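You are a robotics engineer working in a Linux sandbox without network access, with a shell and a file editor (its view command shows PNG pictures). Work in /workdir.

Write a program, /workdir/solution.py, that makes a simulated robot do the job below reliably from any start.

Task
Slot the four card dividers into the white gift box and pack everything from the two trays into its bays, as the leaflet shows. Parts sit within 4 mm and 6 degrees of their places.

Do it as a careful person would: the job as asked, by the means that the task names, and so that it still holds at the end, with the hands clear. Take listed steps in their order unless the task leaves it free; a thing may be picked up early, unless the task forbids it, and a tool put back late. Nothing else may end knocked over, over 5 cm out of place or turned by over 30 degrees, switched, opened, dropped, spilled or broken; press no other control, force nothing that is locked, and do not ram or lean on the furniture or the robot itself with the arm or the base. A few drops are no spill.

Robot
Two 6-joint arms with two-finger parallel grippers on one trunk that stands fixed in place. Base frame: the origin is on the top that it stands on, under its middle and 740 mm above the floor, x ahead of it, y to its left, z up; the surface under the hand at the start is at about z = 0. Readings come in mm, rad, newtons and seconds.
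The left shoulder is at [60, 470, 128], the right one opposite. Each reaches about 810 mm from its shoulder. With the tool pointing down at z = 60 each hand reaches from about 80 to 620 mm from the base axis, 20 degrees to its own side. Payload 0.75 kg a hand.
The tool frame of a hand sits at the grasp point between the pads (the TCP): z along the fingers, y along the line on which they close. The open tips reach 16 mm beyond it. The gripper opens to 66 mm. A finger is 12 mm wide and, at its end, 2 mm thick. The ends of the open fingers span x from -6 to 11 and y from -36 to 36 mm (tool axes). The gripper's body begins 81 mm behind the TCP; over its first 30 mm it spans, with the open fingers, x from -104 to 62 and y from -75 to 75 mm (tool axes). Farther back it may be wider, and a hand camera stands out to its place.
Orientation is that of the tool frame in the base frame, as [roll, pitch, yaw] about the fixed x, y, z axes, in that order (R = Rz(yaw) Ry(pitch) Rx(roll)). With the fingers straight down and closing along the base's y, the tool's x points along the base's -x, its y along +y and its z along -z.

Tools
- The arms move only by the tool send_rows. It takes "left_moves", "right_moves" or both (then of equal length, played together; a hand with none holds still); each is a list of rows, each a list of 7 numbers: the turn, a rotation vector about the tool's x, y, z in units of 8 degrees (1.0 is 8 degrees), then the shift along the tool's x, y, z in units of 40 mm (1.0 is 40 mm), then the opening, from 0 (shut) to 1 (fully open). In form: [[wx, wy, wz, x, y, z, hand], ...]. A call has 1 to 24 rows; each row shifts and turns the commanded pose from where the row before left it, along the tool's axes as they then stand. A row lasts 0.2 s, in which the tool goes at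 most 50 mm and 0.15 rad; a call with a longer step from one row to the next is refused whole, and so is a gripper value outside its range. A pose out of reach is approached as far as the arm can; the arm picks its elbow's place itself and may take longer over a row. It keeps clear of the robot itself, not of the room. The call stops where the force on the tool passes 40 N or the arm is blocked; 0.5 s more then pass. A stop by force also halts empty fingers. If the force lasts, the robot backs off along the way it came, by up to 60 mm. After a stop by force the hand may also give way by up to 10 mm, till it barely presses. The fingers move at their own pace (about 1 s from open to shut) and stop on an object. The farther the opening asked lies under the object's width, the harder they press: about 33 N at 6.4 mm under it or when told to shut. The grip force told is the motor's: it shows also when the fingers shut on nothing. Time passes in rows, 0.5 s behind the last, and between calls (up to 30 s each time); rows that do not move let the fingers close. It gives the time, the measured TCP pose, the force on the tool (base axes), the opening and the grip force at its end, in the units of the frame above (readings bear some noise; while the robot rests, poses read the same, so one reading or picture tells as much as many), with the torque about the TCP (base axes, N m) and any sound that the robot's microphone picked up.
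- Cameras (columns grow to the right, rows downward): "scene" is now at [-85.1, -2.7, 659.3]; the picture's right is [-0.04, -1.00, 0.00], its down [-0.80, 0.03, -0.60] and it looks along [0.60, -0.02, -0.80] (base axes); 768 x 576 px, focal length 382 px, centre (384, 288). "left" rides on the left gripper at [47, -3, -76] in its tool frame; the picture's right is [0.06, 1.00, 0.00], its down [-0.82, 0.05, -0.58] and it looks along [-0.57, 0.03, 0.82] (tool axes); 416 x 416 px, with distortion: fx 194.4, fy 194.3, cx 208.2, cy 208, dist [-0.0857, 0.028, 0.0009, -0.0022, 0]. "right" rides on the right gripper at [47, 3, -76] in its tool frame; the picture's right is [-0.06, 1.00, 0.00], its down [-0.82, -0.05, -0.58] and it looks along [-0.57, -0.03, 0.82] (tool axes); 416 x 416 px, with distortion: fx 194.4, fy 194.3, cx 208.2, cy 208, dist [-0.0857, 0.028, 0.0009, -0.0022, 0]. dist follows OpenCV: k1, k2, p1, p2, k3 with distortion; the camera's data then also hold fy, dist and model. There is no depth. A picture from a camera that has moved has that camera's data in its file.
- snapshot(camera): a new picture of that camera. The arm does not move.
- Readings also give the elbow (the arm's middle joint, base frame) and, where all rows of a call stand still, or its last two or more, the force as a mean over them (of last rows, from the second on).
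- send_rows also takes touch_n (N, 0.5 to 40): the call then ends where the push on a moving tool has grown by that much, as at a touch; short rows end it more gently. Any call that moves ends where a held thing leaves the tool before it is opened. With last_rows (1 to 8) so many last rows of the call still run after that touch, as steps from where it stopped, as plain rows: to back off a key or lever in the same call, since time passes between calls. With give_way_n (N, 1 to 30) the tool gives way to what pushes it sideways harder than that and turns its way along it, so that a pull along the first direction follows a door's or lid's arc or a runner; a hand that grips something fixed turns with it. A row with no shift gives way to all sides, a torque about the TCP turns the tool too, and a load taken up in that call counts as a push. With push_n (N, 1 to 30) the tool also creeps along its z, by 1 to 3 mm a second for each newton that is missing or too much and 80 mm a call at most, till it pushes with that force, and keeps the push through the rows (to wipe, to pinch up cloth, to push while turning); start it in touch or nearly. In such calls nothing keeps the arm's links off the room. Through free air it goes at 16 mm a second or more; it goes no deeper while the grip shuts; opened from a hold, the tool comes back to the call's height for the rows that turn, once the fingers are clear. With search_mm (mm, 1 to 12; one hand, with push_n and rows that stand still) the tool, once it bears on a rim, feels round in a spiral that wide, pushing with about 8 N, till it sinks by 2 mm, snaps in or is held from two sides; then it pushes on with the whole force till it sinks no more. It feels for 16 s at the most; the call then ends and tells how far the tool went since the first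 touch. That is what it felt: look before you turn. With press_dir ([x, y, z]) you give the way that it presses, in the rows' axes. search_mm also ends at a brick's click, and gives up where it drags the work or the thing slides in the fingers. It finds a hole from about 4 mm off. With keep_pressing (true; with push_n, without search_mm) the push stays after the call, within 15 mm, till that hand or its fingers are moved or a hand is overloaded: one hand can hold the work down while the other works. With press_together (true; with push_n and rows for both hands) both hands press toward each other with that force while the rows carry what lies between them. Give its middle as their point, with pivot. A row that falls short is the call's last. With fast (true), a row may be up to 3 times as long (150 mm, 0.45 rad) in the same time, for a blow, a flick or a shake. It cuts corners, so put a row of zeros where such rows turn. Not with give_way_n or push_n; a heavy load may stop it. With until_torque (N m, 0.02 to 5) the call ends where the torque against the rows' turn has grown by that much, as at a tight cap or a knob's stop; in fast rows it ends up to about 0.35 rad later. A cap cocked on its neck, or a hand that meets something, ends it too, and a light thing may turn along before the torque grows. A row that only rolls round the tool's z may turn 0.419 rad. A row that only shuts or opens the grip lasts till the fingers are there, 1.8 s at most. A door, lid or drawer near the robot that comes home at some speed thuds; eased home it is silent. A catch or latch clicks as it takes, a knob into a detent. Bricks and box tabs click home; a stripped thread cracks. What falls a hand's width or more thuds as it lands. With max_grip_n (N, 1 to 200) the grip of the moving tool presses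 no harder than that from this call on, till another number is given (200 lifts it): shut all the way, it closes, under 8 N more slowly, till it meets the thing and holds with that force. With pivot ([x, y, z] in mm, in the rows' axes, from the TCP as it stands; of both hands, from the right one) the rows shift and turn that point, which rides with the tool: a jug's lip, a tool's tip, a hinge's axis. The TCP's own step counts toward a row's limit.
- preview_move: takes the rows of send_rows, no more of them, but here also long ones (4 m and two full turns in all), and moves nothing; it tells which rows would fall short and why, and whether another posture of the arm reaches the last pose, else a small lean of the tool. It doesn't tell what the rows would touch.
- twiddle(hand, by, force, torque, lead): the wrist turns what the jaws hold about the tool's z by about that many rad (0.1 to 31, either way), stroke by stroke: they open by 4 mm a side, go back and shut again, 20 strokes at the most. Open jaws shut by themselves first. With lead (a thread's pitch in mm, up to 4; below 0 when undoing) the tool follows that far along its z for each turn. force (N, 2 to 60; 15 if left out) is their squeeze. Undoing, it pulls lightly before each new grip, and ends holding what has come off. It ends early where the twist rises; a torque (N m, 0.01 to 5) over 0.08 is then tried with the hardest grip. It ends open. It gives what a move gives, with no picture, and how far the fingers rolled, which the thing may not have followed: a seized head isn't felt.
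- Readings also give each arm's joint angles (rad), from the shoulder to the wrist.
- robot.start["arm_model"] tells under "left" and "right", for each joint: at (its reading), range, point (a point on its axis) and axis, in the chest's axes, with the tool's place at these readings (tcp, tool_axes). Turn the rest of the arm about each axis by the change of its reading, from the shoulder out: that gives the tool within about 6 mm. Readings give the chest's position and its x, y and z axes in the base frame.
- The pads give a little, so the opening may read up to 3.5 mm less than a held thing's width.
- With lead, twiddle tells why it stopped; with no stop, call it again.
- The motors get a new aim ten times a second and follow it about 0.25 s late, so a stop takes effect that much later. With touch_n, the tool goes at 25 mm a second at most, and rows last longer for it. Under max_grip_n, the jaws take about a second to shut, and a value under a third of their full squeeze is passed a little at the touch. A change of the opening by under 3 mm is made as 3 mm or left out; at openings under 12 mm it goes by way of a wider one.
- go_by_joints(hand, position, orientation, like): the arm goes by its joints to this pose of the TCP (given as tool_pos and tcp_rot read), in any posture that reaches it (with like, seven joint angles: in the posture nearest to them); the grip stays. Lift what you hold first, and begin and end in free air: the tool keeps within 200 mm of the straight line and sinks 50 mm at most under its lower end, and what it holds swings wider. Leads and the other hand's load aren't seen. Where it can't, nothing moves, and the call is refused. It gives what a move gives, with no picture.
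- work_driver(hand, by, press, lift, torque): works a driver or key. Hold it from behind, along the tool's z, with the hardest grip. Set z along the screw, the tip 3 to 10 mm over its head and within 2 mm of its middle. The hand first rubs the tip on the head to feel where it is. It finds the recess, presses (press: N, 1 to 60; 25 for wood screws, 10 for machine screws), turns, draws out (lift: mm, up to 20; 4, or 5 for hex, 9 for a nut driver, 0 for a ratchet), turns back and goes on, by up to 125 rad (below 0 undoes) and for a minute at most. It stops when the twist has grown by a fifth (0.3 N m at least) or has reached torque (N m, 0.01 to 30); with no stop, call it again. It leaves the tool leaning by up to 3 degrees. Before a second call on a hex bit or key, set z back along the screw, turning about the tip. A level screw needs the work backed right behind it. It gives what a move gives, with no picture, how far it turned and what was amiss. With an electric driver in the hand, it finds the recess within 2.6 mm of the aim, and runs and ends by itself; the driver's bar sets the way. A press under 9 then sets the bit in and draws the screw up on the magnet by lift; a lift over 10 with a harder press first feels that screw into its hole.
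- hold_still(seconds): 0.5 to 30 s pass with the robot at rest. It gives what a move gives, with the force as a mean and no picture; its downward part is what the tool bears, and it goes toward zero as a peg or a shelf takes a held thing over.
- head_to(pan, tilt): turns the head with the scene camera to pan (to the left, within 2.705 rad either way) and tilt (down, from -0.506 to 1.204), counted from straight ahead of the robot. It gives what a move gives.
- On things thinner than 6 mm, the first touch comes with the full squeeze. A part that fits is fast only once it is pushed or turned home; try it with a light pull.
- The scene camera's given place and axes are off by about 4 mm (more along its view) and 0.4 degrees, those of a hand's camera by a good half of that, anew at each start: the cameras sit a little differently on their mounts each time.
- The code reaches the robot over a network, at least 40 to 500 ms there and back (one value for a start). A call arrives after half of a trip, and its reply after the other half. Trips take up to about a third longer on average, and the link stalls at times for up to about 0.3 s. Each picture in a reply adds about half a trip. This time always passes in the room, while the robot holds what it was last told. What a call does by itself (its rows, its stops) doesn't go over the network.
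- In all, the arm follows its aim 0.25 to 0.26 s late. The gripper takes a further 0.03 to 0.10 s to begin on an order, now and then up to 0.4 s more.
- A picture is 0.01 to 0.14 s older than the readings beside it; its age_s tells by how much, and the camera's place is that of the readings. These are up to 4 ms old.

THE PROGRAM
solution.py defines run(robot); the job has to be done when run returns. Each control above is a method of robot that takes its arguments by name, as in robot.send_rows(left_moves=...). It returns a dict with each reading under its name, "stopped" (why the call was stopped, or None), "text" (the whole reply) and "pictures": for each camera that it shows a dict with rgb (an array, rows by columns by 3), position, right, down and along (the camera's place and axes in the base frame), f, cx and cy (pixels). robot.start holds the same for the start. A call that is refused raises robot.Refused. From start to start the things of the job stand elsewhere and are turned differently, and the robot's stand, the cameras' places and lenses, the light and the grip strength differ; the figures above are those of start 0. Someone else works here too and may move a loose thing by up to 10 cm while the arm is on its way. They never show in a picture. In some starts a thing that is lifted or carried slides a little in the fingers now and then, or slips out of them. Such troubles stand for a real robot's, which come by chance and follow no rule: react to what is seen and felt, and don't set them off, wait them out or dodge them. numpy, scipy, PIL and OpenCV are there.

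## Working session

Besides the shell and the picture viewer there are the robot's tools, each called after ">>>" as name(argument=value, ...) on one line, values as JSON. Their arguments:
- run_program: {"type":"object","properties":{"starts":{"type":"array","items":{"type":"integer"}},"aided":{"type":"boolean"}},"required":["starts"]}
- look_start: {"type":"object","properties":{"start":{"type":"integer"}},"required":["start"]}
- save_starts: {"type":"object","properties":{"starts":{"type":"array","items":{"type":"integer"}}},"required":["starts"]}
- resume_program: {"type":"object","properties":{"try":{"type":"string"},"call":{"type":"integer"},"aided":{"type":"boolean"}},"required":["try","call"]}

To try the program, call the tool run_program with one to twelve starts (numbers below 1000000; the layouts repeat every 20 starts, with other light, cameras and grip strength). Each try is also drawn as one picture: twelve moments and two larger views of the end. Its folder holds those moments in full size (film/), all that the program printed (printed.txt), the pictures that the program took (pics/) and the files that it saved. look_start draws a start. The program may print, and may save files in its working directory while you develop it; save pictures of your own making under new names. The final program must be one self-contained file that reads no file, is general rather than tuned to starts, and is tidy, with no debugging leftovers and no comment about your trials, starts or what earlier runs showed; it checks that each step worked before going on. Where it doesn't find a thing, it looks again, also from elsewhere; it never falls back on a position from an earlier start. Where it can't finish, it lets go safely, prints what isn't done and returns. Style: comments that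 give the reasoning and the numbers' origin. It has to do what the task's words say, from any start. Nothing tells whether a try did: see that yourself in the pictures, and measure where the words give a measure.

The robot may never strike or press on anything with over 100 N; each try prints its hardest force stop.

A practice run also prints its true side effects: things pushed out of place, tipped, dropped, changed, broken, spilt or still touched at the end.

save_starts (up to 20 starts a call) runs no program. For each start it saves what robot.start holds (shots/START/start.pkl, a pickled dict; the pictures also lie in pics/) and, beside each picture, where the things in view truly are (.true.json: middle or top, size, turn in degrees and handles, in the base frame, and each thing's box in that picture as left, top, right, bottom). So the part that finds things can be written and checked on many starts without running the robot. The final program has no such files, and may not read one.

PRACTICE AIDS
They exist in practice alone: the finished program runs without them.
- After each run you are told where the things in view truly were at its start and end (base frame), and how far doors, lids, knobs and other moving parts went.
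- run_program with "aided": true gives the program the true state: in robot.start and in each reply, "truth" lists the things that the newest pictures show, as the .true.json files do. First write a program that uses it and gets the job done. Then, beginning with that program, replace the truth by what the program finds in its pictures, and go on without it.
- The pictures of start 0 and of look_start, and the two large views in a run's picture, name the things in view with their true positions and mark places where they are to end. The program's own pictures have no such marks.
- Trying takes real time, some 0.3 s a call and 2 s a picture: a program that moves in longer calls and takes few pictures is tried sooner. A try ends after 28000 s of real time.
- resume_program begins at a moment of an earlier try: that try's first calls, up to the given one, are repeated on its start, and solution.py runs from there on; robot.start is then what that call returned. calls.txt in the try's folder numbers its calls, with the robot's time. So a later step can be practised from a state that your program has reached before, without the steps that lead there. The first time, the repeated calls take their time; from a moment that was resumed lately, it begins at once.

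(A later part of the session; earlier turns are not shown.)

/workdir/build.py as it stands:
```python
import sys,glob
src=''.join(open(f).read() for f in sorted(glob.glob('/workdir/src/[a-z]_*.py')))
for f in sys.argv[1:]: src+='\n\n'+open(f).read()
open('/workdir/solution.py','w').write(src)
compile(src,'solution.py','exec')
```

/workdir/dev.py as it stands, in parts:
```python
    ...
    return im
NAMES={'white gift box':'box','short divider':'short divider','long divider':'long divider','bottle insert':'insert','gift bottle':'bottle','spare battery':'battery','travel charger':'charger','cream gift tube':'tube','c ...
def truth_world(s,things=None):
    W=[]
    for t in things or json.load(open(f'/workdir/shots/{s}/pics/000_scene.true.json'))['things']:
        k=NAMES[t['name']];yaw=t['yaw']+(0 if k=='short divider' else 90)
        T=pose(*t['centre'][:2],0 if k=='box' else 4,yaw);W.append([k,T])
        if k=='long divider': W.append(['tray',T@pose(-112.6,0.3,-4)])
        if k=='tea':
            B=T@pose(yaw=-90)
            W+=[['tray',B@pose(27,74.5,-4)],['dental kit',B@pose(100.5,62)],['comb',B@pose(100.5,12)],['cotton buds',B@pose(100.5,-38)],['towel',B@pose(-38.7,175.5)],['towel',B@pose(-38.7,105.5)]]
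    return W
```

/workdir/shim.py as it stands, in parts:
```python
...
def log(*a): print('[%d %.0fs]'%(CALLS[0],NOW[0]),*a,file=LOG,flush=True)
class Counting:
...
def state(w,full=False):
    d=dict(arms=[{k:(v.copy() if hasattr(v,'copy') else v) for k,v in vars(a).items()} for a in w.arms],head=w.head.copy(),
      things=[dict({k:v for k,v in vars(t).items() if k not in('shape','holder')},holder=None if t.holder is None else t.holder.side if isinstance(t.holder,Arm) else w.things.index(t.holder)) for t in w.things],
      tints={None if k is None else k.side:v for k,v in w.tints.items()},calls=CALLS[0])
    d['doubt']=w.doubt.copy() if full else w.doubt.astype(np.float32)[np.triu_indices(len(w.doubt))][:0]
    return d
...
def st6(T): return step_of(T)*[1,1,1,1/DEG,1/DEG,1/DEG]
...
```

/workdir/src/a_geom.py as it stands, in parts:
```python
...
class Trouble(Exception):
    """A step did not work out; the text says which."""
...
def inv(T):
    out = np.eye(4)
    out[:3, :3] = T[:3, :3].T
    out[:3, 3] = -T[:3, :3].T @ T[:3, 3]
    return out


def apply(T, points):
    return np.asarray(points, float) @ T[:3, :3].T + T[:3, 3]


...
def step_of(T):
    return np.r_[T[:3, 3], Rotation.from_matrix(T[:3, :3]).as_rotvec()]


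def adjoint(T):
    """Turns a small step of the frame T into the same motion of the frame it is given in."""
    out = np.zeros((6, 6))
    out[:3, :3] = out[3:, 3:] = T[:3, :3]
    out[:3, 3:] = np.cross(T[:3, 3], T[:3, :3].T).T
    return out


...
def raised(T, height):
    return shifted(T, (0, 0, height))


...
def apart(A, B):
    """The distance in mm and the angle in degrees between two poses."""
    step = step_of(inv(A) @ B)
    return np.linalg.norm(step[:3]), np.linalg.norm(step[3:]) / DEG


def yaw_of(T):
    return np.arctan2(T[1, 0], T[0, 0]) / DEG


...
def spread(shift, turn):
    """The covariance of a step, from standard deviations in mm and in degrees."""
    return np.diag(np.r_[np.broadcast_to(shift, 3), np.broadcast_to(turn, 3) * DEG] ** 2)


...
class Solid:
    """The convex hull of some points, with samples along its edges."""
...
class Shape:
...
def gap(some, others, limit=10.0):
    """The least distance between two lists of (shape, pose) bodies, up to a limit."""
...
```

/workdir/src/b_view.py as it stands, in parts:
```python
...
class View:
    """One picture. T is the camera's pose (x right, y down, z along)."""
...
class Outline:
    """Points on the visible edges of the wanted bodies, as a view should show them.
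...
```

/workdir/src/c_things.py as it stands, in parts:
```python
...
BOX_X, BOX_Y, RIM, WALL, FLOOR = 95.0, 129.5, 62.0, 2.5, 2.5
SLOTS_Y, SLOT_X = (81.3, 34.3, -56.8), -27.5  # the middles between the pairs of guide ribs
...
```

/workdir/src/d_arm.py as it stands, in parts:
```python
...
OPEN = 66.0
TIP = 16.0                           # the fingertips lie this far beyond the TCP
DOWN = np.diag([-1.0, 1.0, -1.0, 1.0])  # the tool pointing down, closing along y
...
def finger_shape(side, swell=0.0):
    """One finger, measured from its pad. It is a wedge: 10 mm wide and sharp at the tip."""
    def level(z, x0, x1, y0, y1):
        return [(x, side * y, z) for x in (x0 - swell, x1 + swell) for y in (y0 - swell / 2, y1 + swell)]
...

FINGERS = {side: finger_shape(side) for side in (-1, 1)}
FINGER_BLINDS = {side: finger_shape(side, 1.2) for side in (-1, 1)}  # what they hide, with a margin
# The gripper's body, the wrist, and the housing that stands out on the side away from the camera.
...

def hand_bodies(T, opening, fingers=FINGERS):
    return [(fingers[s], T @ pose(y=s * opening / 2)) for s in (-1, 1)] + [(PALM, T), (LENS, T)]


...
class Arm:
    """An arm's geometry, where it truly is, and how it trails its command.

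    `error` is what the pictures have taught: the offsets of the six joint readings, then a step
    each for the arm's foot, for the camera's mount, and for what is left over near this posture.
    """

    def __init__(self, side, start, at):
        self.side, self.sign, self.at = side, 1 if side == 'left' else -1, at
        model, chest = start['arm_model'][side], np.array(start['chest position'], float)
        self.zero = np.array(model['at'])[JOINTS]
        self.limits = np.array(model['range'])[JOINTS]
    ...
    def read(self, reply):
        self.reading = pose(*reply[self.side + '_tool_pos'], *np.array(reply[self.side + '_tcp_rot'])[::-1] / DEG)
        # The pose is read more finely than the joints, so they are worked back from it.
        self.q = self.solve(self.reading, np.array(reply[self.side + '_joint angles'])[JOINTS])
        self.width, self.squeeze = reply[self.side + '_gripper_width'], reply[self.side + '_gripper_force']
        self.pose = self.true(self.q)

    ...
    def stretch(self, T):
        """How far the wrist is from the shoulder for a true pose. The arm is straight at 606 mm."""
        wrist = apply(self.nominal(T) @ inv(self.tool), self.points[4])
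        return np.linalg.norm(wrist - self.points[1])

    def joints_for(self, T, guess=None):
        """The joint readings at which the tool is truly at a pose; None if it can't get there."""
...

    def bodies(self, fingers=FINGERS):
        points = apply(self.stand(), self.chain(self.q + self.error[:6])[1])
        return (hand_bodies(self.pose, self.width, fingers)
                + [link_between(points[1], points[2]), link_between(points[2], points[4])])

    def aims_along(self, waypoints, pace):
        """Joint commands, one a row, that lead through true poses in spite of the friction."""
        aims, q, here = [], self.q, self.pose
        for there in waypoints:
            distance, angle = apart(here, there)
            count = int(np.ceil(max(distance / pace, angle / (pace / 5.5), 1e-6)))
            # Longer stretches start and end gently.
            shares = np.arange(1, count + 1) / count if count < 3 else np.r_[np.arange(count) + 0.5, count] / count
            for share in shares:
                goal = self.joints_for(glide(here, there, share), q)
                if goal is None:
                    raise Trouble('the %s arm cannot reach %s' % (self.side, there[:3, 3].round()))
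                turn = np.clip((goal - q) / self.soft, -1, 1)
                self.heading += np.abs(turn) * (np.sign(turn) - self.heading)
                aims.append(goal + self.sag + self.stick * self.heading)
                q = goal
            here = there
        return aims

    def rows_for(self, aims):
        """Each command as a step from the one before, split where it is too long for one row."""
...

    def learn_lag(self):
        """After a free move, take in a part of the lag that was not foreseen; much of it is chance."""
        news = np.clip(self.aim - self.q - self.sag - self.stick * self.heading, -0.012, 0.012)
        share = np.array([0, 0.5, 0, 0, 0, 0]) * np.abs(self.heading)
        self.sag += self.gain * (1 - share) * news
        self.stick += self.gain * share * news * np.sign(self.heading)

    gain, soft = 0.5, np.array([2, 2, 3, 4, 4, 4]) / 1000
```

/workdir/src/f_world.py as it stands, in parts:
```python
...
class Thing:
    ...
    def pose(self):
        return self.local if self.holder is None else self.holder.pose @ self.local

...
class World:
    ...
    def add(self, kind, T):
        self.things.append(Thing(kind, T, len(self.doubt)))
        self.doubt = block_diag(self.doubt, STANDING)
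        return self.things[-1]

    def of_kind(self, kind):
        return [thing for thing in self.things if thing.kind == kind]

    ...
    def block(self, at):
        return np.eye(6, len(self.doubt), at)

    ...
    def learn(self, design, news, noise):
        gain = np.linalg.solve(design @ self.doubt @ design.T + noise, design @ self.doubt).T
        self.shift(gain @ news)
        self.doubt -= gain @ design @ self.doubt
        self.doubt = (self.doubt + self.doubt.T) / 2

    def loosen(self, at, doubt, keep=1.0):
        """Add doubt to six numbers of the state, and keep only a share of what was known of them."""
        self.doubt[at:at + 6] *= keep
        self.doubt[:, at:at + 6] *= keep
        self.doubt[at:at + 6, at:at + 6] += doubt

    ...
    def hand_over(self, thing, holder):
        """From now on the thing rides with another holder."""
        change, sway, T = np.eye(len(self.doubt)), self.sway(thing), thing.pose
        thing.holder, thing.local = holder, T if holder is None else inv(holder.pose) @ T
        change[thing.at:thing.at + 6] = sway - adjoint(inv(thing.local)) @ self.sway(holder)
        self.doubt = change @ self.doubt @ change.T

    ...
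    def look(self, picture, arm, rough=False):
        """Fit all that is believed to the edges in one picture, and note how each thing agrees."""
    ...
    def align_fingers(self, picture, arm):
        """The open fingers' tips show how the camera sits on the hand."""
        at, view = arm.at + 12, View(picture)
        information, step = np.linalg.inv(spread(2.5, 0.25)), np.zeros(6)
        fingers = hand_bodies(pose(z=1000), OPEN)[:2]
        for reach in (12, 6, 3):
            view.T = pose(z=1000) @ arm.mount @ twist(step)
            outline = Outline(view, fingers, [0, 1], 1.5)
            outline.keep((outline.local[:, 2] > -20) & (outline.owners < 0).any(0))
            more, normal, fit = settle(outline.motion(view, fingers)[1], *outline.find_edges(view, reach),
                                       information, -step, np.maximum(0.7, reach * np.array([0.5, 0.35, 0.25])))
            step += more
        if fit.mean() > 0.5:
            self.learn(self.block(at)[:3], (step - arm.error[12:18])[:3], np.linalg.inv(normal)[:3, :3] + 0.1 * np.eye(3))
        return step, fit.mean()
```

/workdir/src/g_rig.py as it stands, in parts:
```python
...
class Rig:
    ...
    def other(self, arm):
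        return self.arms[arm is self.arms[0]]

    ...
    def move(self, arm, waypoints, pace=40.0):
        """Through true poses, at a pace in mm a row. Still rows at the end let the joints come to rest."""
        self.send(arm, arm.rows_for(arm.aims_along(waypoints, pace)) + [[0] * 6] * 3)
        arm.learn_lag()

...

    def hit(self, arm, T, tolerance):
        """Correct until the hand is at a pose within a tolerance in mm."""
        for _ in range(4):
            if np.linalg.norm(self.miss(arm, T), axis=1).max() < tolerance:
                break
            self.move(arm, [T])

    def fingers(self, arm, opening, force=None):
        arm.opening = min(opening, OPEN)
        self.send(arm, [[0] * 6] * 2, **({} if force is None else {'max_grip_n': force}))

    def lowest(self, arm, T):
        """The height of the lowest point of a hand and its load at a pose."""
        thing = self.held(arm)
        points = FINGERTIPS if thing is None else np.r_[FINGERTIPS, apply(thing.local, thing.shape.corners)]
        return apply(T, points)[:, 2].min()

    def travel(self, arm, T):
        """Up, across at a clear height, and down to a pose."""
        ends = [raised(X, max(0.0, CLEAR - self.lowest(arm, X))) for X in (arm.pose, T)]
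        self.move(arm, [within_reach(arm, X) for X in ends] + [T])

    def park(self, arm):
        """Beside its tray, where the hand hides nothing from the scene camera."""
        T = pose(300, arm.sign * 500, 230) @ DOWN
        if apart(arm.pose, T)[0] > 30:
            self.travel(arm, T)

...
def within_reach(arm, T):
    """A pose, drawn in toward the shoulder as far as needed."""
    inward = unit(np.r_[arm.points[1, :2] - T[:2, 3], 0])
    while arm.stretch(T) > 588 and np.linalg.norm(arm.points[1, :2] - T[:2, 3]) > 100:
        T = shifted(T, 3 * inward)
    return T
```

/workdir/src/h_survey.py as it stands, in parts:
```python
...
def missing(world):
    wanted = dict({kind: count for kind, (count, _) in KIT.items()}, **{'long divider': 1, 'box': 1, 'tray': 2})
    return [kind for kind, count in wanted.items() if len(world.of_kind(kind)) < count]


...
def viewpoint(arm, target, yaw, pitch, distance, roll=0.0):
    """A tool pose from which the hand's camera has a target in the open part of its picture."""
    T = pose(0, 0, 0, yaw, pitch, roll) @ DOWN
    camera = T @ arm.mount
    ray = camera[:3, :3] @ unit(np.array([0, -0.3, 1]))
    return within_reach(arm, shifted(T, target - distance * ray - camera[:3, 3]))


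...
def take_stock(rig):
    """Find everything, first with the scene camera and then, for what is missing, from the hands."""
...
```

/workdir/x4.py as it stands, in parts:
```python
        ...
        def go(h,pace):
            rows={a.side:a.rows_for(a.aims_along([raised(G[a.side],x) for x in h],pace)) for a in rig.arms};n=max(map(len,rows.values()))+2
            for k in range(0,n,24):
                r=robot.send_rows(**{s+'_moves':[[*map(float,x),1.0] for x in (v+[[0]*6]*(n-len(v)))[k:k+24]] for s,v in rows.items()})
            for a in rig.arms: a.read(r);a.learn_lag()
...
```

```bash
cd /workdir && python3 - <<'E'
p='/workdir/src/d_arm.py';s=open(p).read()
s=s.replace('''
    gain, soft = 0.5, np.array([2, 2, 3, 4, 4, 4]) / 1000
''','')
s=s.replace("self.gain *","0.4 *").replace("                turn = np.clip((goal - q) / self.soft, -1, 1)","                # A joint that has only a little way to go gets only a part of its friction made up for.\n                turn = np.clip((goal - q) / (0.002, 0.002, 0.003, 0.004, 0.004, 0.004), -1, 1)")
s=s.replace('''FINGERS = {side: finger_shape(side) for side in (-1, 1)}
''','''def finger_bulk(side):
    """The room that a finger needs, measured by pushing it against an edge at several depths."""
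    levels = ((TIP, -6, 10, 1.8), (-34, -20, 21, 19.5), (-57, -28, 27, 26), (-78, -18, 18, 26))
    return Shape([Solid([(x, side * y, z) for z, x0, x1, thick in levels for x in (x0, x1) for y in (0, thick)])])


FINGERS = {side: finger_shape(side) for side in (-1, 1)}
FINGER_BULKS = {side: finger_bulk(side) for side in (-1, 1)}
''')
s=s.replace("def hand_bodies(T, opening, fingers=FINGERS):","def hand_bodies(T, opening, fingers=FINGER_BULKS):").replace("def bodies(self, fingers=FINGERS):","def bodies(self, fingers=FINGER_BULKS):")
open(p,'w').write(s)
p='/workdir/src/f_world.py';s=open(p).read()
s=s.replace("hand_bodies(pose(z=1000), OPEN)[:2]","hand_bodies(pose(z=1000), OPEN, FINGERS)[:2]")
open(p,'w').write(s)
p='/workdir/src/g_rig.py';s=open(p).read()
i=s.index("    def hit(");j=s.index("    def fingers(")
s=s[:i]+'''    def creep(self, arm, T, step=6.0):
        """Go to a pose in short steps, correcting on the way. Tells whether it got there.

        Corrections that ride on a steady descent hold the line to about 0.4 mm. The hand is soft,
        so a step that falls well short has met something, and presses with a few newtons only.
        """
        for _ in range(int(abs(arm.pose[2, 3] - T[2, 3]) / step) + 4):
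            left = arm.pose[2, 3] - T[2, 3]
            height = left * (1 - 1 / np.ceil(left / step - 0.2)) if left > step else 0.0
            self.move(arm, [raised(T, height)], pace=step / 2.5)
            short = arm.pose[2, 3] - T[2, 3] - height
            if short > 3.5:
                return False
            if height == 0 and short < 1.0:
                return True
        return False

'''+s[j:]
s=s.replace("arm.rows_for(arm.aims_along(waypoints, pace)) + [[0] * 6] * 3)","arm.rows_for(arm.aims_along(waypoints, pace)) + [[0] * 6] * 2)")
open(p,'w').write(s)
E
cat > src/i_plan.py <<'E'


# ----------------------------------------------------------------------------
# Choosing a hand and a grip
# ----------------------------------------------------------------------------
class Grip:
    """How a kind of thing is held: where the fingertips go, how wide it is there, and the squeeze.

    The tips go only as deep as a safe hold needs, because the bays leave them little room.
    """

    def __init__(self, spots, height, width, force, yaws=(0, 180)):
        self.spots, self.height, self.width, self.force, self.yaws = spots, height, width, force, yaws

    def poses(self):
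        """Tool poses in the thing's frame, each with a cost. Leaning the tool adds reach."""
        for (rank, spot), yaw, pitch in itertools.product(enumerate(self.spots), self.yaws, (0, -8, -16, -24, 8, 16)):
            yield rank + abs(pitch) / 12, pose(*spot, self.height, yaw) @ pose(pitch=pitch) @ DOWN @ pose(z=-TIP)


CARTON_GRIP = Grip([(0, 0), (-12, 0)], 9, 27, 8)
GRIPS = {
    'short divider': Grip([(0, 0), (-12, 0)], 20, 3, 200),
    'long divider': Grip([(0, 0), (0, 14), (0, 56)], 20, 3, 200, (90, -90)),
    'tube': Grip([(-24, 0)], 8, 23, 10),
    'charger': Grip([(0, 0)], 14, 33, 15),
    'insert': Grip([(0, 0)], 16, 3, 15),  # by the web between its holes: it is too wide for the hand
    'dental kit': CARTON_GRIP, 'comb': CARTON_GRIP, 'cotton buds': CARTON_GRIP,
    'cable': Grip([(0, 0)], 4, 38, 10),
    'tea': Grip([(0, 0)], 21, 38, 8),
    'towel': Grip([(0, 0), (-12, 0)], 6, 41, 8),
    'battery': Grip([(0, 0)], 48, 28, 30),
    'bottle': Grip([(0, 0)], 68, 20, 25, range(0, 360, 30)),
}
LET_GO = 4.0  # the fingers open this much wider than a thing to let go of it


def room(world, thing, T, opening):
    """The gap between a hand at a pose and all but the thing that it handles."""
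    return gap(hand_bodies(T, opening), world.bodies(thing, *seats(world, thing)), 6.0)


def seats(world, thing):
    return []


def release_height(world, thing, T):
    """How far above its place a thing has to be let go, for the fingers to stay clear of the walls."""
    low, high = 0.0, 48.0
    opening = GRIPS[thing.kind].width + LET_GO
    if room(world, thing, T, opening) > 0.5:
        return low
    while high - low > 1:
        middle = (low + high) / 2
        low, high = (low, middle) if room(world, thing, raised(T, middle), opening) > 0.5 else (middle, high)
    return high


def reaches(arm, T, rise):
    """Whether a hand gets to a pose and to one above it, with a margin and its wrist unwound."""
    return (abs(yaw_of(T @ DOWN)) < 115 and all(arm.stretch(X) < 584 and arm.joints_for(X) is not None
                                                for X in (T, raised(T, rise))))


def best_grip(world, thing, start, goal):
    """The cheapest way to take a thing from one pose to another: (cost, arm, tool pose on the thing)."""
    grip, best = GRIPS[thing.kind], None
    for cost, G in sorted(grip.poses(), key=lambda item: item[0]):
        for arm in world.arms:
            if best and best[0] <= cost:
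                return best
            if reaches(arm, start @ G, 50) and reaches(arm, goal @ G, RIM + 8):
                if room(world, thing, start @ G, grip.width + 6) > 1:
                    total = (cost + release_height(world, thing, goal @ G) / 4 + abs(yaw_of(goal @ G @ DOWN)) / 200
                             + sum(max(0, arm.stretch(T @ G) - 540) for T in (start, goal)) / 40)
                    if not best or total < best[0]:
                        best = total, arm, G
    return best


def stopovers(world, thing):
    """Where one hand can leave a thing for the other: a divider in a free slot, the rest on the table."""
    box = world.of_kind('box')[0].pose
    if thing.kind == 'short divider':
        places = [box @ pose(0, y, FLOOR) for y in SLOTS_Y]
    else:
        places = [pose(x, y, 0, yaw) for x in (125, 95) for y in (0, 90, -90) for yaw in (0, 90)]
    return [T for T in places if gap([(thing.shape, raised(T, 1))], world.bodies(thing), 30) > (
        0.3 if thing.kind == 'short divider' else 20)]


def route(world, thing, goal):
    """The next leg of a thing's way: (arm, tool pose on the thing, where it is put down)."""
    direct = best_grip(world, thing, thing.pose, goal)
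    if direct:
        return direct[1], direct[2], goal
    legs = [(best_grip(world, thing, thing.pose, T), best_grip(world, thing, T, goal), T)
            for T in stopovers(world, thing)]
    legs = [leg for leg in legs if leg[0] and leg[1]]
    if not legs:
        raise Trouble('no hand can take the %s to its place' % thing.kind)
    first, _, T = min(legs, key=lambda leg: leg[0][0] + leg[1][0])
    return first[1], first[2], T
E
cat > src/j_skills.py <<'E'


# ----------------------------------------------------------------------------
# Taking and putting
# ----------------------------------------------------------------------------
SNUG = ('short divider', 'long divider', 'insert', 'bottle')  # these have about 1 mm of play in their places


def loosen_in_hand(world, thing, along, turn):
    """A held thing can only slide and swivel in the plane of the pads."""
    to_thing = adjoint(inv(thing.local))
    world.loosen(thing.at, to_thing @ spread((along, 0.05, along), (0.05, turn, 0.05)) @ to_thing.T)


def check_hold(rig, arm, thing):
    width = GRIPS[thing.kind].width
    if not max(width - 6, 0.6) < arm.width < width + 4:
        raise Trouble('the %s is not in the hand (opening %.1f mm)' % (thing.kind, arm.width))


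def take(rig, arm, thing, G):
    world, grip = rig.world, GRIPS[thing.kind]
    if arm.opening < OPEN:
        rig.fingers(arm, OPEN)
    rig.travel(arm, raised(thing.pose @ G, 50))
    rig.look(arm)
    if thing.match < 0.45:
        raise Trouble('the %s is not where it was' % thing.kind)
    opening = next((grip.width + extra for extra in (24, 18, 12) if grip.width + extra <= OPEN
                    and room(world, thing, thing.pose @ G, grip.width + extra) > 2), grip.width + 6)
    above = thing.shape.high[2] - grip.height + 6
    rig.move(arm, [raised(thing.pose @ G, above)], pace=15)
    rig.look(arm)
    rig.fingers(arm, min(opening, grip.width + 10) if thing.kind == 'insert' else opening)
    if not rig.creep(arm, thing.pose @ G, 8):
        raise Trouble('the fingers met something above the %s' % thing.kind)
    log('pregrip', st6(inv(thing.pose @ G) @ arm.pose))
    rig.fingers(arm, 0, grip.force)
    log('gripped', thing.kind, arm.width, arm.squeeze, st6(inv(thing.pose @ G) @ arm.pose))
    check_hold(rig, arm, thing)
    # The pads centre the thing and turn it parallel to them; along them it stays as it lay.
    world.hand_over(thing, arm)
    to_thing = adjoint(inv(thing.local))
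    world.loosen(thing.at, to_thing @ spread((0.3, 3, 0.3), (2, 0.3, 3)) @ to_thing.T)
    squared = [1, 3, 5]
    world.learn((adjoint(thing.local) @ world.block(thing.at))[squared], -step_of(thing.local @ G)[squared],
                spread(0.3, (0.4, 0, 0.3) if thing.kind.endswith('divider') else 1.0)[squared][:, squared])
    start = arm.pose
    rig.move(arm, [raised(start, 15)], pace=4)
    rig.move(arm, [raised(start, 50)], pace=15)
    log('lifted', arm.width, arm.squeeze)
    check_hold(rig, arm, thing)


def watch_point(rig, arm, thing, T):
    """The pose of the free hand from which it sees most of a thing that the other holds at T."""
    world, free = rig.world, rig.other(arm)
    working = hand_bodies(T, arm.width) + hand_bodies(raised(T, 60), arm.width)
    bodies = [(thing.shape, T @ thing.local)] + world.bodies(thing) + working[:4]
    view, best = View(rig.robot.start['pictures'][free.side]), (0, None)
    for yaw, pitch in itertools.product((30, 60, 90), (-25, -45)):
        for distance in range(220, 460, 30):
            X = viewpoint(free, apply(T @ thing.local, thing.shape.middle), -free.sign * yaw, pitch, distance)
            hand = hand_bodies(X, OPEN)
            if reaches(free, X, 0) and rig.lowest(free, X) > 105 and gap(hand, working, 30) >= 30:
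                view.T = X @ free.mount
                best = max(best, (len(Outline(view, bodies + hand, [0]).uv), X), key=lambda item: item[0])
                break
    return best[1]


def put(rig, arm, thing, holder, place):
    """Lower the held thing to a place on a holder (the box, or None for the table) and let go."""
    world, grip = rig.world, GRIPS[thing.kind]

    def tool(height):
        return raised((place if holder is None else holder.pose @ place) @ inv(thing.local), height)

    def inspect(label):
        for camera in cameras:
            rig.look(camera)
        log(label, 'match %.2f/%d' % (thing.match, thing.points), 'off', st6(inv(place) @ inv(holder.pose if holder else np.eye(4)) @ thing.pose), 'inhand', st6(thing.local @ rig.G), 'sd', np.sqrt(np.diag(world.doubt)[thing.at:thing.at + 6]) * [1, 1, 1, 57, 57, 57])

    cameras = [arm]
    over = RIM + 10 - place[2, 3] if holder else 25
    rig.travel(arm, tool(over))
    check_hold(rig, arm, thing)
    if thing.kind in SNUG and holder:
        X = watch_point(rig, arm, thing, tool(over / 2))
        if X is not None:
            rig.travel(rig.other(arm), X)
            cameras.append(rig.other(arm))
    loosen_in_hand(world, thing, 1.0, 1.0)
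    inspect('over')
    drop = release_height(world, thing, tool(0))
    log('drop', drop)
    if thing.kind in SNUG and holder:
        for height in {'short divider': (62, 52, 39, 30), 'long divider': (62, 52, 39, 30, 21, 12),
                       'insert': (62, 52, 39, 30), 'bottle': (45, 34, 24)}[thing.kind]:
            ok = rig.creep(arm, tool(height), 5)
            loosen_in_hand(world, thing, 0.2, 0.7)
            inspect('gate %d %s' % (height, ok))
    else:
        rig.creep(arm, tool(drop + 12), 12)
        inspect('near')
    ok = rig.creep(arm, tool(drop + 0.5), 6)
    log('down', ok, st6(inv(tool(drop)) @ arm.pose), arm.width)
    rig.fingers(arm, arm.width + LET_GO + 3)
    world.put(thing, holder, place, spread((2, 2, 0.7), (1.5, 1.5, 2.5)))
    start = arm.pose
    rig.move(arm, [raised(start, 20)], pace=5)
    rig.move(arm, [within_reach(arm, raised(start, max(45, RIM + 35 - rig.lowest(arm, start))))], pace=20)
    rig.fingers(arm, OPEN)
    rig.G = np.eye(4)
    inspect('placed')
    if len(cameras) > 1:
        rig.park(cameras[1])


def bring(rig, thing, place):
    world, box = rig.world, rig.world.of_kind('box')[0]
    for _ in range(3):
        arm, G, T = route(world, thing, box.pose @ place)
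        log('== ', thing.kind, arm.side, 'to', T[:3, 3], 'grip', G[:3, 3], Rotation.from_matrix((G @ DOWN)[:3, :3]).as_euler('xyz', degrees=True))
        rig.G = G
        rig.park(rig.other(arm))
        take(rig, arm, thing, G)
        if T[2, 3] > 1 and level(world, T) == FLOOR:
            put(rig, arm, thing, box, inv(box.pose) @ T)
        else:
            put(rig, arm, thing, None, T)
        if apart(thing.pose, box.pose @ place)[0] < 20:
            return


BACK, FRONT = 33.25, -60.75           # the middles of the bays behind and before the long divider
BAYS = (104.9, 57.8, -11.25, -92.65)  # and from left to right
# The leaflet's steps in their order. Within a step, what stands by a wall goes first.
PACKING = [
    ('short divider', 0, SLOTS_Y[2], 0), ('short divider', 0, SLOTS_Y[1], 0), ('short divider', 0, SLOTS_Y[0], 0),
    ('long divider', SLOT_X, 0, 0),
    ('tube', BACK - 1, BAYS[0], 0), ('tube', BACK - 1, BAYS[1], 0),
    ('charger', FRONT, BAYS[0], 0), ('charger', FRONT, BAYS[1], 0), ('insert', FRONT, BAYS[3], 0),
    ('dental kit', BACK - 1.2, BAYS[2] + 29, 0), ('cotton buds', BACK - 1.2, BAYS[2] - 29, 0), ('comb', BACK, BAYS[2], 0),
    ('cable', FRONT, BAYS[2] + 21.25, 0), ('tea', FRONT, BAYS[2] - 21.25, 0),
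    ('towel', BACK, BAYS[2] + 21, 16.5), ('towel', BACK, BAYS[2] - 21, 16.5),
    ('battery', BACK, BAYS[3] - 15.5, 0), ('battery', BACK, BAYS[3] + 16.5, 0),
    ('bottle', FRONT, BAYS[3] - 16.1, 0), ('bottle', FRONT, BAYS[3] + 16.1, 0),
]
E
cat > x5.py <<'E'
def run(robot):
    rig=Rig(Counting(robot));w=rig.world
    take_stock(rig);log('missing',missing(w));done=[]
    box=w.of_kind('box')[0]
    for n,(kind,x,y,z) in enumerate(PACKING):
        pickle.dump(state(w,True),open('cp%02d.pkl'%n,'wb'));log('CHECKPOINT',n)
        thing=min((t for t in w.of_kind(kind) if t not in done),key=lambda t:apart(t.pose,box.pose)[0])
        try: bring(rig,thing,pose(x,y,FLOOR+z))
        except Trouble as e:
            log('TROUBLE',e);print(n,e)
            for a in rig.arms: rig.look(a)
            rig.look(None);return
        done.append(thing)
    for a in rig.arms: rig.park(a)
    rig.look(None)
E
cat > t20.py <<'E'
from dev import *
for s in map(int,sys.argv[1:]):
    st=pickle.load(open(f'shots/{s}/start.pkl','rb'));w=World(st)
    for k,T in truth_world(s): w.add(k,T)
    box=w.of_kind('box')[0];done=[];out=[];t0=time.time()
    for kind,x,y,z in PACKING:
        th=min((t for t in w.of_kind(kind) if t not in done),key=lambda t:apart(t.pose,box.pose)[0]);goal=box.pose@pose(x,y,FLOOR+z);o=kind[:4]
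        for i in range(3):
            try: arm,G,T=route(w,th,goal)
            except Trouble as e: o+=' FAIL';th.local=goal;break
            e=Rotation.from_matrix((G@DOWN)[:3,:3]).as_euler('xyz',degrees=True)
            o+=' %s%d/%d'%(arm.side[0],round(e[1]),release_height(w,th,T@G));th.local=T
            if T is goal:break
        done.append(th);out.append(o)
    print(s,box.pose[:2,3],'%.0fs'%(time.time()-t0),'|'.join(out))
E
python3 t20.py 0 1 2 3 4 5 6 7 8 9 10 11 12 13 14 15 16 17 18 19
```

```text
0 [377. -21.] 10s shor l0/0 r-8/0|shor l0/0|shor l0/0|long l-8/0|tube r0/0 l0/34|tube r-16/15|char l0/42|char l0/18|inse l0/0 r0/0|dent r-16/30|cott r0/27|comb r-8/9|cabl l0/33|tea r0/15|towe r-16/17|towe r0/14|batt l0/0 r0/10|batt l0/0 r0/13|bott r0/0|bott r0/0
1 [342. -49.] 11s shor l-8/0 r0/0|shor l-8/0|shor l0/0|long l8/0|tube r0/0 l0/34|tube r-8/13|char l0/42|char l0/18|inse l0/0 r0/0|dent r0/27|cott r0/27|comb r0/8|cabl l0/33|tea r0/15|towe r0/14|towe r0/14|batt l0/0 r0/10|batt l0/0 r0/13|bott r0/0|bott r0/0
2 [323. -42.] 8s shor l0/0 r0/0|shor l0/0|shor l0/0|long l8/0|tube r-24/41|tube r0/11|char l0/42|char l0/18|inse l0/0 r0/0|dent r0/27|cott r0/27|comb r0/8|cabl l0/33|tea r0/15|towe r0/14|towe r0/14|batt l0/0 r0/10|batt l0/0 r0/13|bott r0/0|bott r0/0
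3 [339. -73.] 9s shor l0/0 r0/0|shor l-16/0|shor l0/0|long l16/0|tube r-16/39|tube r0/11|char l0/42|char l0/18|inse l0/0 r0/0|dent r0/27|cott r0/27|comb r0/8|cabl l-8/34|tea r0/15|towe r0/14|towe r0/14|batt l0/0 r0/10|batt l0/0 r0/13|bott r0/0|bott r0/0
4 [364. -41.] 10s shor l-8/0 r0/0|shor l-8/0|shor l0/0|long l8/0|tube r0/0 l0/34|tube r-16/15|char l0/42|char l0/18|inse l0/0 r0/0|dent r0/27|cott r0/27|comb r0/8|cabl l0/33|tea r0/15|towe r0/14|towe r0/14|batt l0/0 r0/10|batt l0/0 r0/13|bott r0/0|bott r0/0
5 [335. -43.] 11s shor l0/0 r0/0|shor l0/0|shor l0/0|long l-8/0|tube r0/0 l0/34|tube r-8/13|char l0/42|char l0/18|inse l0/0 r0/0|dent r0/27|cott r0/27|comb r0/8|cabl l0/33|tea r0/15|towe r0/14|towe r0/14|batt l0/0 r0/10|batt l0/0 r0/13|bott r0/0|bott r0/0
6 [326. -45.] 11s shor l0/0 r0/0|shor l0/0|shor l0/0|long l8/0|tube r0/0 l0/34|tube r0/11|char l0/42|char l0/18|inse l0/0 r0/0|dent r0/27|cott r0/27|comb r0/8|cabl l0/33|tea r0/15|towe r0/14|towe r0/14|batt l0/0 r0/10|batt l0/0 r0/13|bott r0/0|bott r0/0
7 [340. -36.] 11s shor l0/0 r0/0|shor l0/0|shor l0/0|long l-8/0|tube r0/0 l0/34|tube r-8/13|char l0/42|char l0/18|inse l0/0 r0/0|dent r0/27|cott r0/27|comb r0/8|cabl l0/33|tea r0/15|towe r0/14|towe r0/14|batt l0/0 r0/10|batt l0/0 r0/13|bott r0/0|bott r0/0
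8 [321. -40.] 10s shor l0/0 r0/0|shor l0/0|shor l0/0|long l8/0|tube r0/0 l0/34|tube r0/11|char l0/42|char l0/18|inse l0/0 r0/0|dent r0/27|cott r0/27|comb r0/8|cabl l0/33|tea r0/15|towe r0/14|towe r0/14|batt l0/0 r0/10|batt l0/0 r0/13|bott r0/0|bott r0/0
9 [335. -40.] 10s shor l0/0 r0/0|shor l0/0|shor l0/0|long l8/0|tube r0/0 l0/34|tube r-8/13|char l0/42|char l0/18|inse l0/0 r0/0|dent r0/27|cott r0/27|comb r0/8|cabl l0/33|tea r0/15|towe r0/14|towe r0/14|batt l0/0 r0/10|batt l0/0 r0/13|bott r0/0|bott r0/0
10 [323. -10.] 10s shor l-24/0|shor l0/0|shor l0/0|long l0/0|tube r0/0 l0/34|tube r-24/18|char l0/42|char l0/18|inse l0/0 r0/0|dent r-8/29|cott r0/27|comb r0/8|cabl l0/33|tea r0/15|towe r0/14|towe r0/14|batt l0/0 r0/10|batt l0/0 r0/13|bott r0/0|bott r0/0
11 [318. -70.] 8s shor l0/0 r0/0|shor l-8/0|shor l0/0|long l16/0|tube r-16/39|tube r0/11|char l0/42|char l0/18|inse l0/0 r0/0|dent r0/27|cott r0/27|comb r0/8|cabl l-8/34|tea r0/15|towe r0/14|towe r0/14|batt l0/0 r0/10|batt l0/0 r0/13|bott r0/0|bott r0/0
12 [316. -52.] 8s shor l0/0 r0/0|shor l0/0|shor l0/0|long l8/0|tube r-24/41|tube r0/11|char l0/42|char l0/18|inse l0/0 r0/0|dent r0/27|cott r0/27|comb r0/8|cabl l0/33|tea r0/15|towe r0/14|towe r0/14|batt l0/0 r0/10|batt l0/0 r0/13|bott r0/0|bott r0/0
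13 [337. -51.] 8s shor l-8/0 r0/0|shor l-8/0|shor l0/0|long l-8/0|tube r-24/41|tube r0/11|char l0/42|char l0/18|inse l0/0 r0/0|dent r0/27|cott r0/27|comb r0/8|cabl l0/33|tea r0/15|towe r0/14|towe r0/14|batt l0/0 r0/10|batt l0/0 r0/13|bott r0/0|bott r0/0
14 [325. -40.] 8s shor l0/0 r0/0|shor l0/0|shor l0/0|long l-8/0|tube r-24/41|tube r0/11|char l0/42|char l0/18|inse l0/0 r0/0|dent r0/27|cott r0/27|comb r0/8|cabl l0/33|tea r0/15|towe r0/14|towe r0/14|batt l0/0 r0/10|batt l0/0 r0/13|bott r0/0|bott r0/0
15 [314. -81.] 9s shor l0/0 r0/0|shor l-16/0|shor l0/0|long l-16/0|tube r0/34|tube r0/11|char l0/42|char l0/18|inse l0/0 r0/0|dent r0/27|cott r0/27|comb r0/8|cabl l-16/36|tea r0/15|towe r0/14|towe r0/14|batt l0/0 r0/10|batt l0/0 r0/13|bott r0/0|bott r0/0
16 [313. -51.] 8s shor l0/0 r0/0|shor l0/0|shor l0/0|long l8/0|tube r-16/39|tube r0/11|char l0/42|char l0/18|inse l0/0 r0/0|dent r0/27|cott r0/27|comb r0/8|cabl l0/33|tea r0/15|towe r0/14|towe r0/14|batt l0/0 r0/10|batt l0/0 r0/13|bott r0/0|bott r0/0
17 [289. -51.] 8s shor l0/0 r0/0|shor l0/0|shor l0/0|long l-8/0|tube r-16/39|tube r0/11|char l0/42|char l0/18|inse l0/0 r0/0|dent r0/27|cott r0/27|comb r0/8|cabl l0/33|tea r0/15|towe r0/14|towe r0/14|batt l0/0 r0/10|batt l0/0 r0/13|bott r0/0|bott r0/0
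18 [329. -79.] 9s shor l0/0 r0/0|shor l-16/0|shor l0/0|long l-16/0|tube r-8/36|tube r0/11|char l0/42|char l0/18|inse l0/0 r0/0|dent r0/27|cott r0/27|comb r0/8|cabl l-16/36|tea r0/15|towe r0/14|towe r0/14|batt l0/0 r0/10|batt l0/0 r0/13|bott r0/0|bott r0/0
19 [378. -17.] 11s shor l-8/0 r-16/0|shor l-8/0|shor l0/0|long l8/0|tube r0/0 l0/34|tube r0/0 l0/11|char l0/42|char l0/18|inse l0/0 r0/0|dent r-16/30|cott r0/27|comb r-8/9|cabl l0/33|tea r0/15|towe r-16/17|towe r0/14|batt l0/0 r0/10|batt l0/0 r0/13|bott r0/0|bott r0/0
```

```bash
cd /workdir && python3 build.py shim.py x5.py
```

```text
(no output)
```

>>> run_program(starts=[2,5,7])

```text
start 2: the program ran to its end; ended at 156 s after 81 calls; force stops 0; side effects: none; picture: runs/014_start2/film.png
truly, at the start (base frame, mm): white gift box middle [323.0, -42.0, 31.0], turned -90.0 degrees; short divider middle [433.0, 265.0, 22.0], turned -87.0 degrees; short divider middle [401.0, 263.0, 22.0], turned -87.0 degrees; short divider middle [369.0, 261.0, 22.0], turned -87.0 degrees; long divider middle [465.0, 266.0, 22.0], turned -87.0 degrees; bottle insert middle [255.0, 168.0, 19.0], turned -87.0 degrees; gift bottle middle [252.0, -422.0, 46.0], turned -91.0 degrees; gift bottle middle [251.0, -482.0, 46.0], turned -91.0 degrees; spare battery middle [272.0, 365.0, 36.0], turned -87.0 degrees; travel charger middle [313.0, 251.0, 16.0], turned -87.0 degrees; cream gift tube middle [425.0, -272.0, 18.0], turned -91.0 degrees; spare battery middle [275.0, 307.0, 36.0], turned -87.0 degrees; travel charger middle [249.0, 248.0, 16.0], turned -87.0 degrees; cream gift tube middle [424.0, -336.0, 18.0], turned -91.0 degrees; coiled cable middle [321.0, 171.0, 13.0], turned 3.0 degrees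; tea carton middle [323.0, -453.0, 19.0], turned -1.0 degrees
truly, at the end (base frame, mm): white gift box middle [323.0, -42.0, 31.0], turned -90.0 degrees; short divider middle [433.0, 265.0, 22.0], turned -87.0 degrees; short divider middle [401.0, 263.0, 22.0], turned -87.0 degrees; short divider middle [322.0, -8.0, 22.0], turned 0.0 degrees; long divider middle [465.0, 266.0, 22.0], turned -87.0 degrees; bottle insert middle [255.0, 168.0, 19.0], turned -87.0 degrees; gift bottle middle [252.0, -422.0, 46.0], turned -91.0 degrees; gift bottle middle [251.0, -482.0, 46.0], turned -91.0 degrees; spare battery middle [272.0, 365.0, 36.0], turned -87.0 degrees; travel charger middle [313.0, 251.0, 16.0], turned -87.0 degrees; cream gift tube middle [425.0, -272.0, 18.0], turned -91.0 degrees; spare battery middle [275.0, 307.0, 36.0], turned -87.0 degrees; travel charger middle [249.0, 248.0, 16.0], turned -87.0 degrees; cream gift tube middle [424.0, -336.0, 18.0], turned -91.0 degrees; coiled cable middle [321.0, 171.0, 13.0], turned 3.0 degrees; tea carton middle [323.0, -453.0, 19.0], turned -1.0 degrees
0 the short divider is not where it was

start 5: the program ran to its end; ended at 157 s after 82 calls; force stops 0; side effects: none; picture: runs/014_start5/film.png
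truly, at the start (base frame, mm): white gift box middle [335.0, -43.0, 31.0], turned -89.0 degrees; short divider middle [438.0, 262.0, 22.0], turned -91.0 degrees; short divider middle [406.0, 263.0, 22.0], turned -91.0 degrees; short divider middle [374.0, 263.0, 22.0], turned -91.0 degrees; long divider middle [471.0, 262.0, 22.0], turned -91.0 degrees; bottle insert middle [255.0, 177.0, 19.0], turned -91.0 degrees; gift bottle middle [250.0, -381.0, 46.0], turned -93.0 degrees; gift bottle middle [246.0, -441.0, 46.0], turned -93.0 degrees; spare battery middle [284.0, 372.0, 36.0], turned -91.0 degrees; travel charger middle [318.0, 256.0, 16.0], turned -91.0 degrees; cream gift tube middle [429.0, -239.0, 18.0], turned -93.0 degrees; spare battery middle [283.0, 314.0, 36.0], turned -91.0 degrees; travel charger middle [254.0, 257.0, 16.0], turned -91.0 degrees; cream gift tube middle [425.0, -303.0, 18.0], turned -93.0 degrees; coiled cable middle [321.0, 176.0, 13.0], turned -1.0 degrees; tea carton middle [320.0, -416.0, 19.0], turned -3.0 degrees
truly, at the end (base frame, mm): white gift box middle [335.0, -44.0, 31.0], turned -89.0 degrees; short divider middle [438.0, 262.0, 22.0], turned -91.0 degrees; short divider middle [406.0, 263.0, 22.0], turned -91.0 degrees; short divider middle [335.0, -10.0, 22.0], turned 1.0 degrees; long divider middle [471.0, 262.0, 22.0], turned -91.0 degrees; bottle insert middle [255.0, 177.0, 19.0], turned -91.0 degrees; gift bottle middle [250.0, -381.0, 46.0], turned -93.0 degrees; gift bottle middle [246.0, -441.0, 46.0], turned -93.0 degrees; spare battery middle [284.0, 372.0, 36.0], turned -91.0 degrees; travel charger middle [318.0, 256.0, 16.0], turned -91.0 degrees; cream gift tube middle [429.0, -239.0, 18.0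], turned -93.0 degrees; spare battery middle [283.0, 314.0, 36.0], turned -91.0 degrees; travel charger middle [254.0, 257.0, 16.0], turned -91.0 degrees; cream gift tube middle [425.0, -303.0, 18.0], turned -93.0 degrees; coiled cable middle [321.0, 176.0, 13.0], turned -1.0 degrees; tea carton middle [320.0, -416.0, 19.0], turned -3.0 degrees
0 the short divider is not where it was

start 7: the program ran to its end; ended at 139 s after 76 calls; force stops 0; side effects: none; picture: runs/014_start7/film.png
truly, at the start (base frame, mm): white gift box middle [340.0, -36.0, 31.0], turned -85.0 degrees; short divider middle [436.0, 261.0, 22.0], turned -89.0 degrees; short divider middle [404.0, 261.0, 22.0], turned -89.0 degrees; short divider middle [372.0, 260.0, 22.0], turned -89.0 degrees; long divider middle [468.0, 262.0, 22.0], turned -89.0 degrees; bottle insert middle [255.0, 170.0, 19.0], turned -89.0 degrees; gift bottle middle [250.0, -387.0, 46.0], turned -89.0 degrees; gift bottle middle [251.0, -447.0, 46.0], turned -89.0 degrees; spare battery middle [278.0, 367.0, 36.0], turned -89.0 degrees; travel charger middle [316.0, 251.0, 16.0], turned -89.0 degrees; cream gift tube middle [419.0, -233.0, 18.0], turned -89.0 degrees; spare battery middle [279.0, 309.0, 36.0], turned -89.0 degrees; travel charger middle [252.0, 250.0, 16.0], turned -89.0 degrees; cream gift tube middle [420.0, -297.0, 18.0], turned -89.0 degrees; coiled cable middle [321.0, 171.0, 13.0], turned 1.0 degrees; tea carton middle [322.0, -417.0, 19.0], turned 1.0 degrees
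truly, at the end (base frame, mm): white gift box middle [340.0, -37.0, 31.0], turned -85.0 degrees; short divider middle [436.0, 261.0, 22.0], turned -89.0 degrees; short divider middle [404.0, 261.0, 22.0], turned -89.0 degrees; short divider middle [336.0, -3.0, 22.0], turned 5.0 degrees; long divider middle [468.0, 262.0, 22.0], turned -89.0 degrees; bottle insert middle [255.0, 170.0, 19.0], turned -89.0 degrees; gift bottle middle [250.0, -387.0, 46.0], turned -89.0 degrees; gift bottle middle [251.0, -447.0, 46.0], turned -89.0 degrees; spare battery middle [278.0, 367.0, 36.0], turned -89.0 degrees; travel charger middle [316.0, 251.0, 16.0], turned -89.0 degrees; cream gift tube middle [419.0, -233.0, 18.0], turned -89.0 degrees; spare battery middle [279.0, 309.0, 36.0], turned -89.0 degrees; travel charger middle [252.0, 250.0, 16.0], turned -89.0 degrees; cream gift tube middle [420.0, -297.0, 18.0], turned -89.0 degrees; coiled cable middle [321.0, 171.0, 13.0], turned 1.0 degrees; tea carton middle [322.0, -417.0, 19.0], turned 1.0 degrees
0 the short divider is not where it was
```

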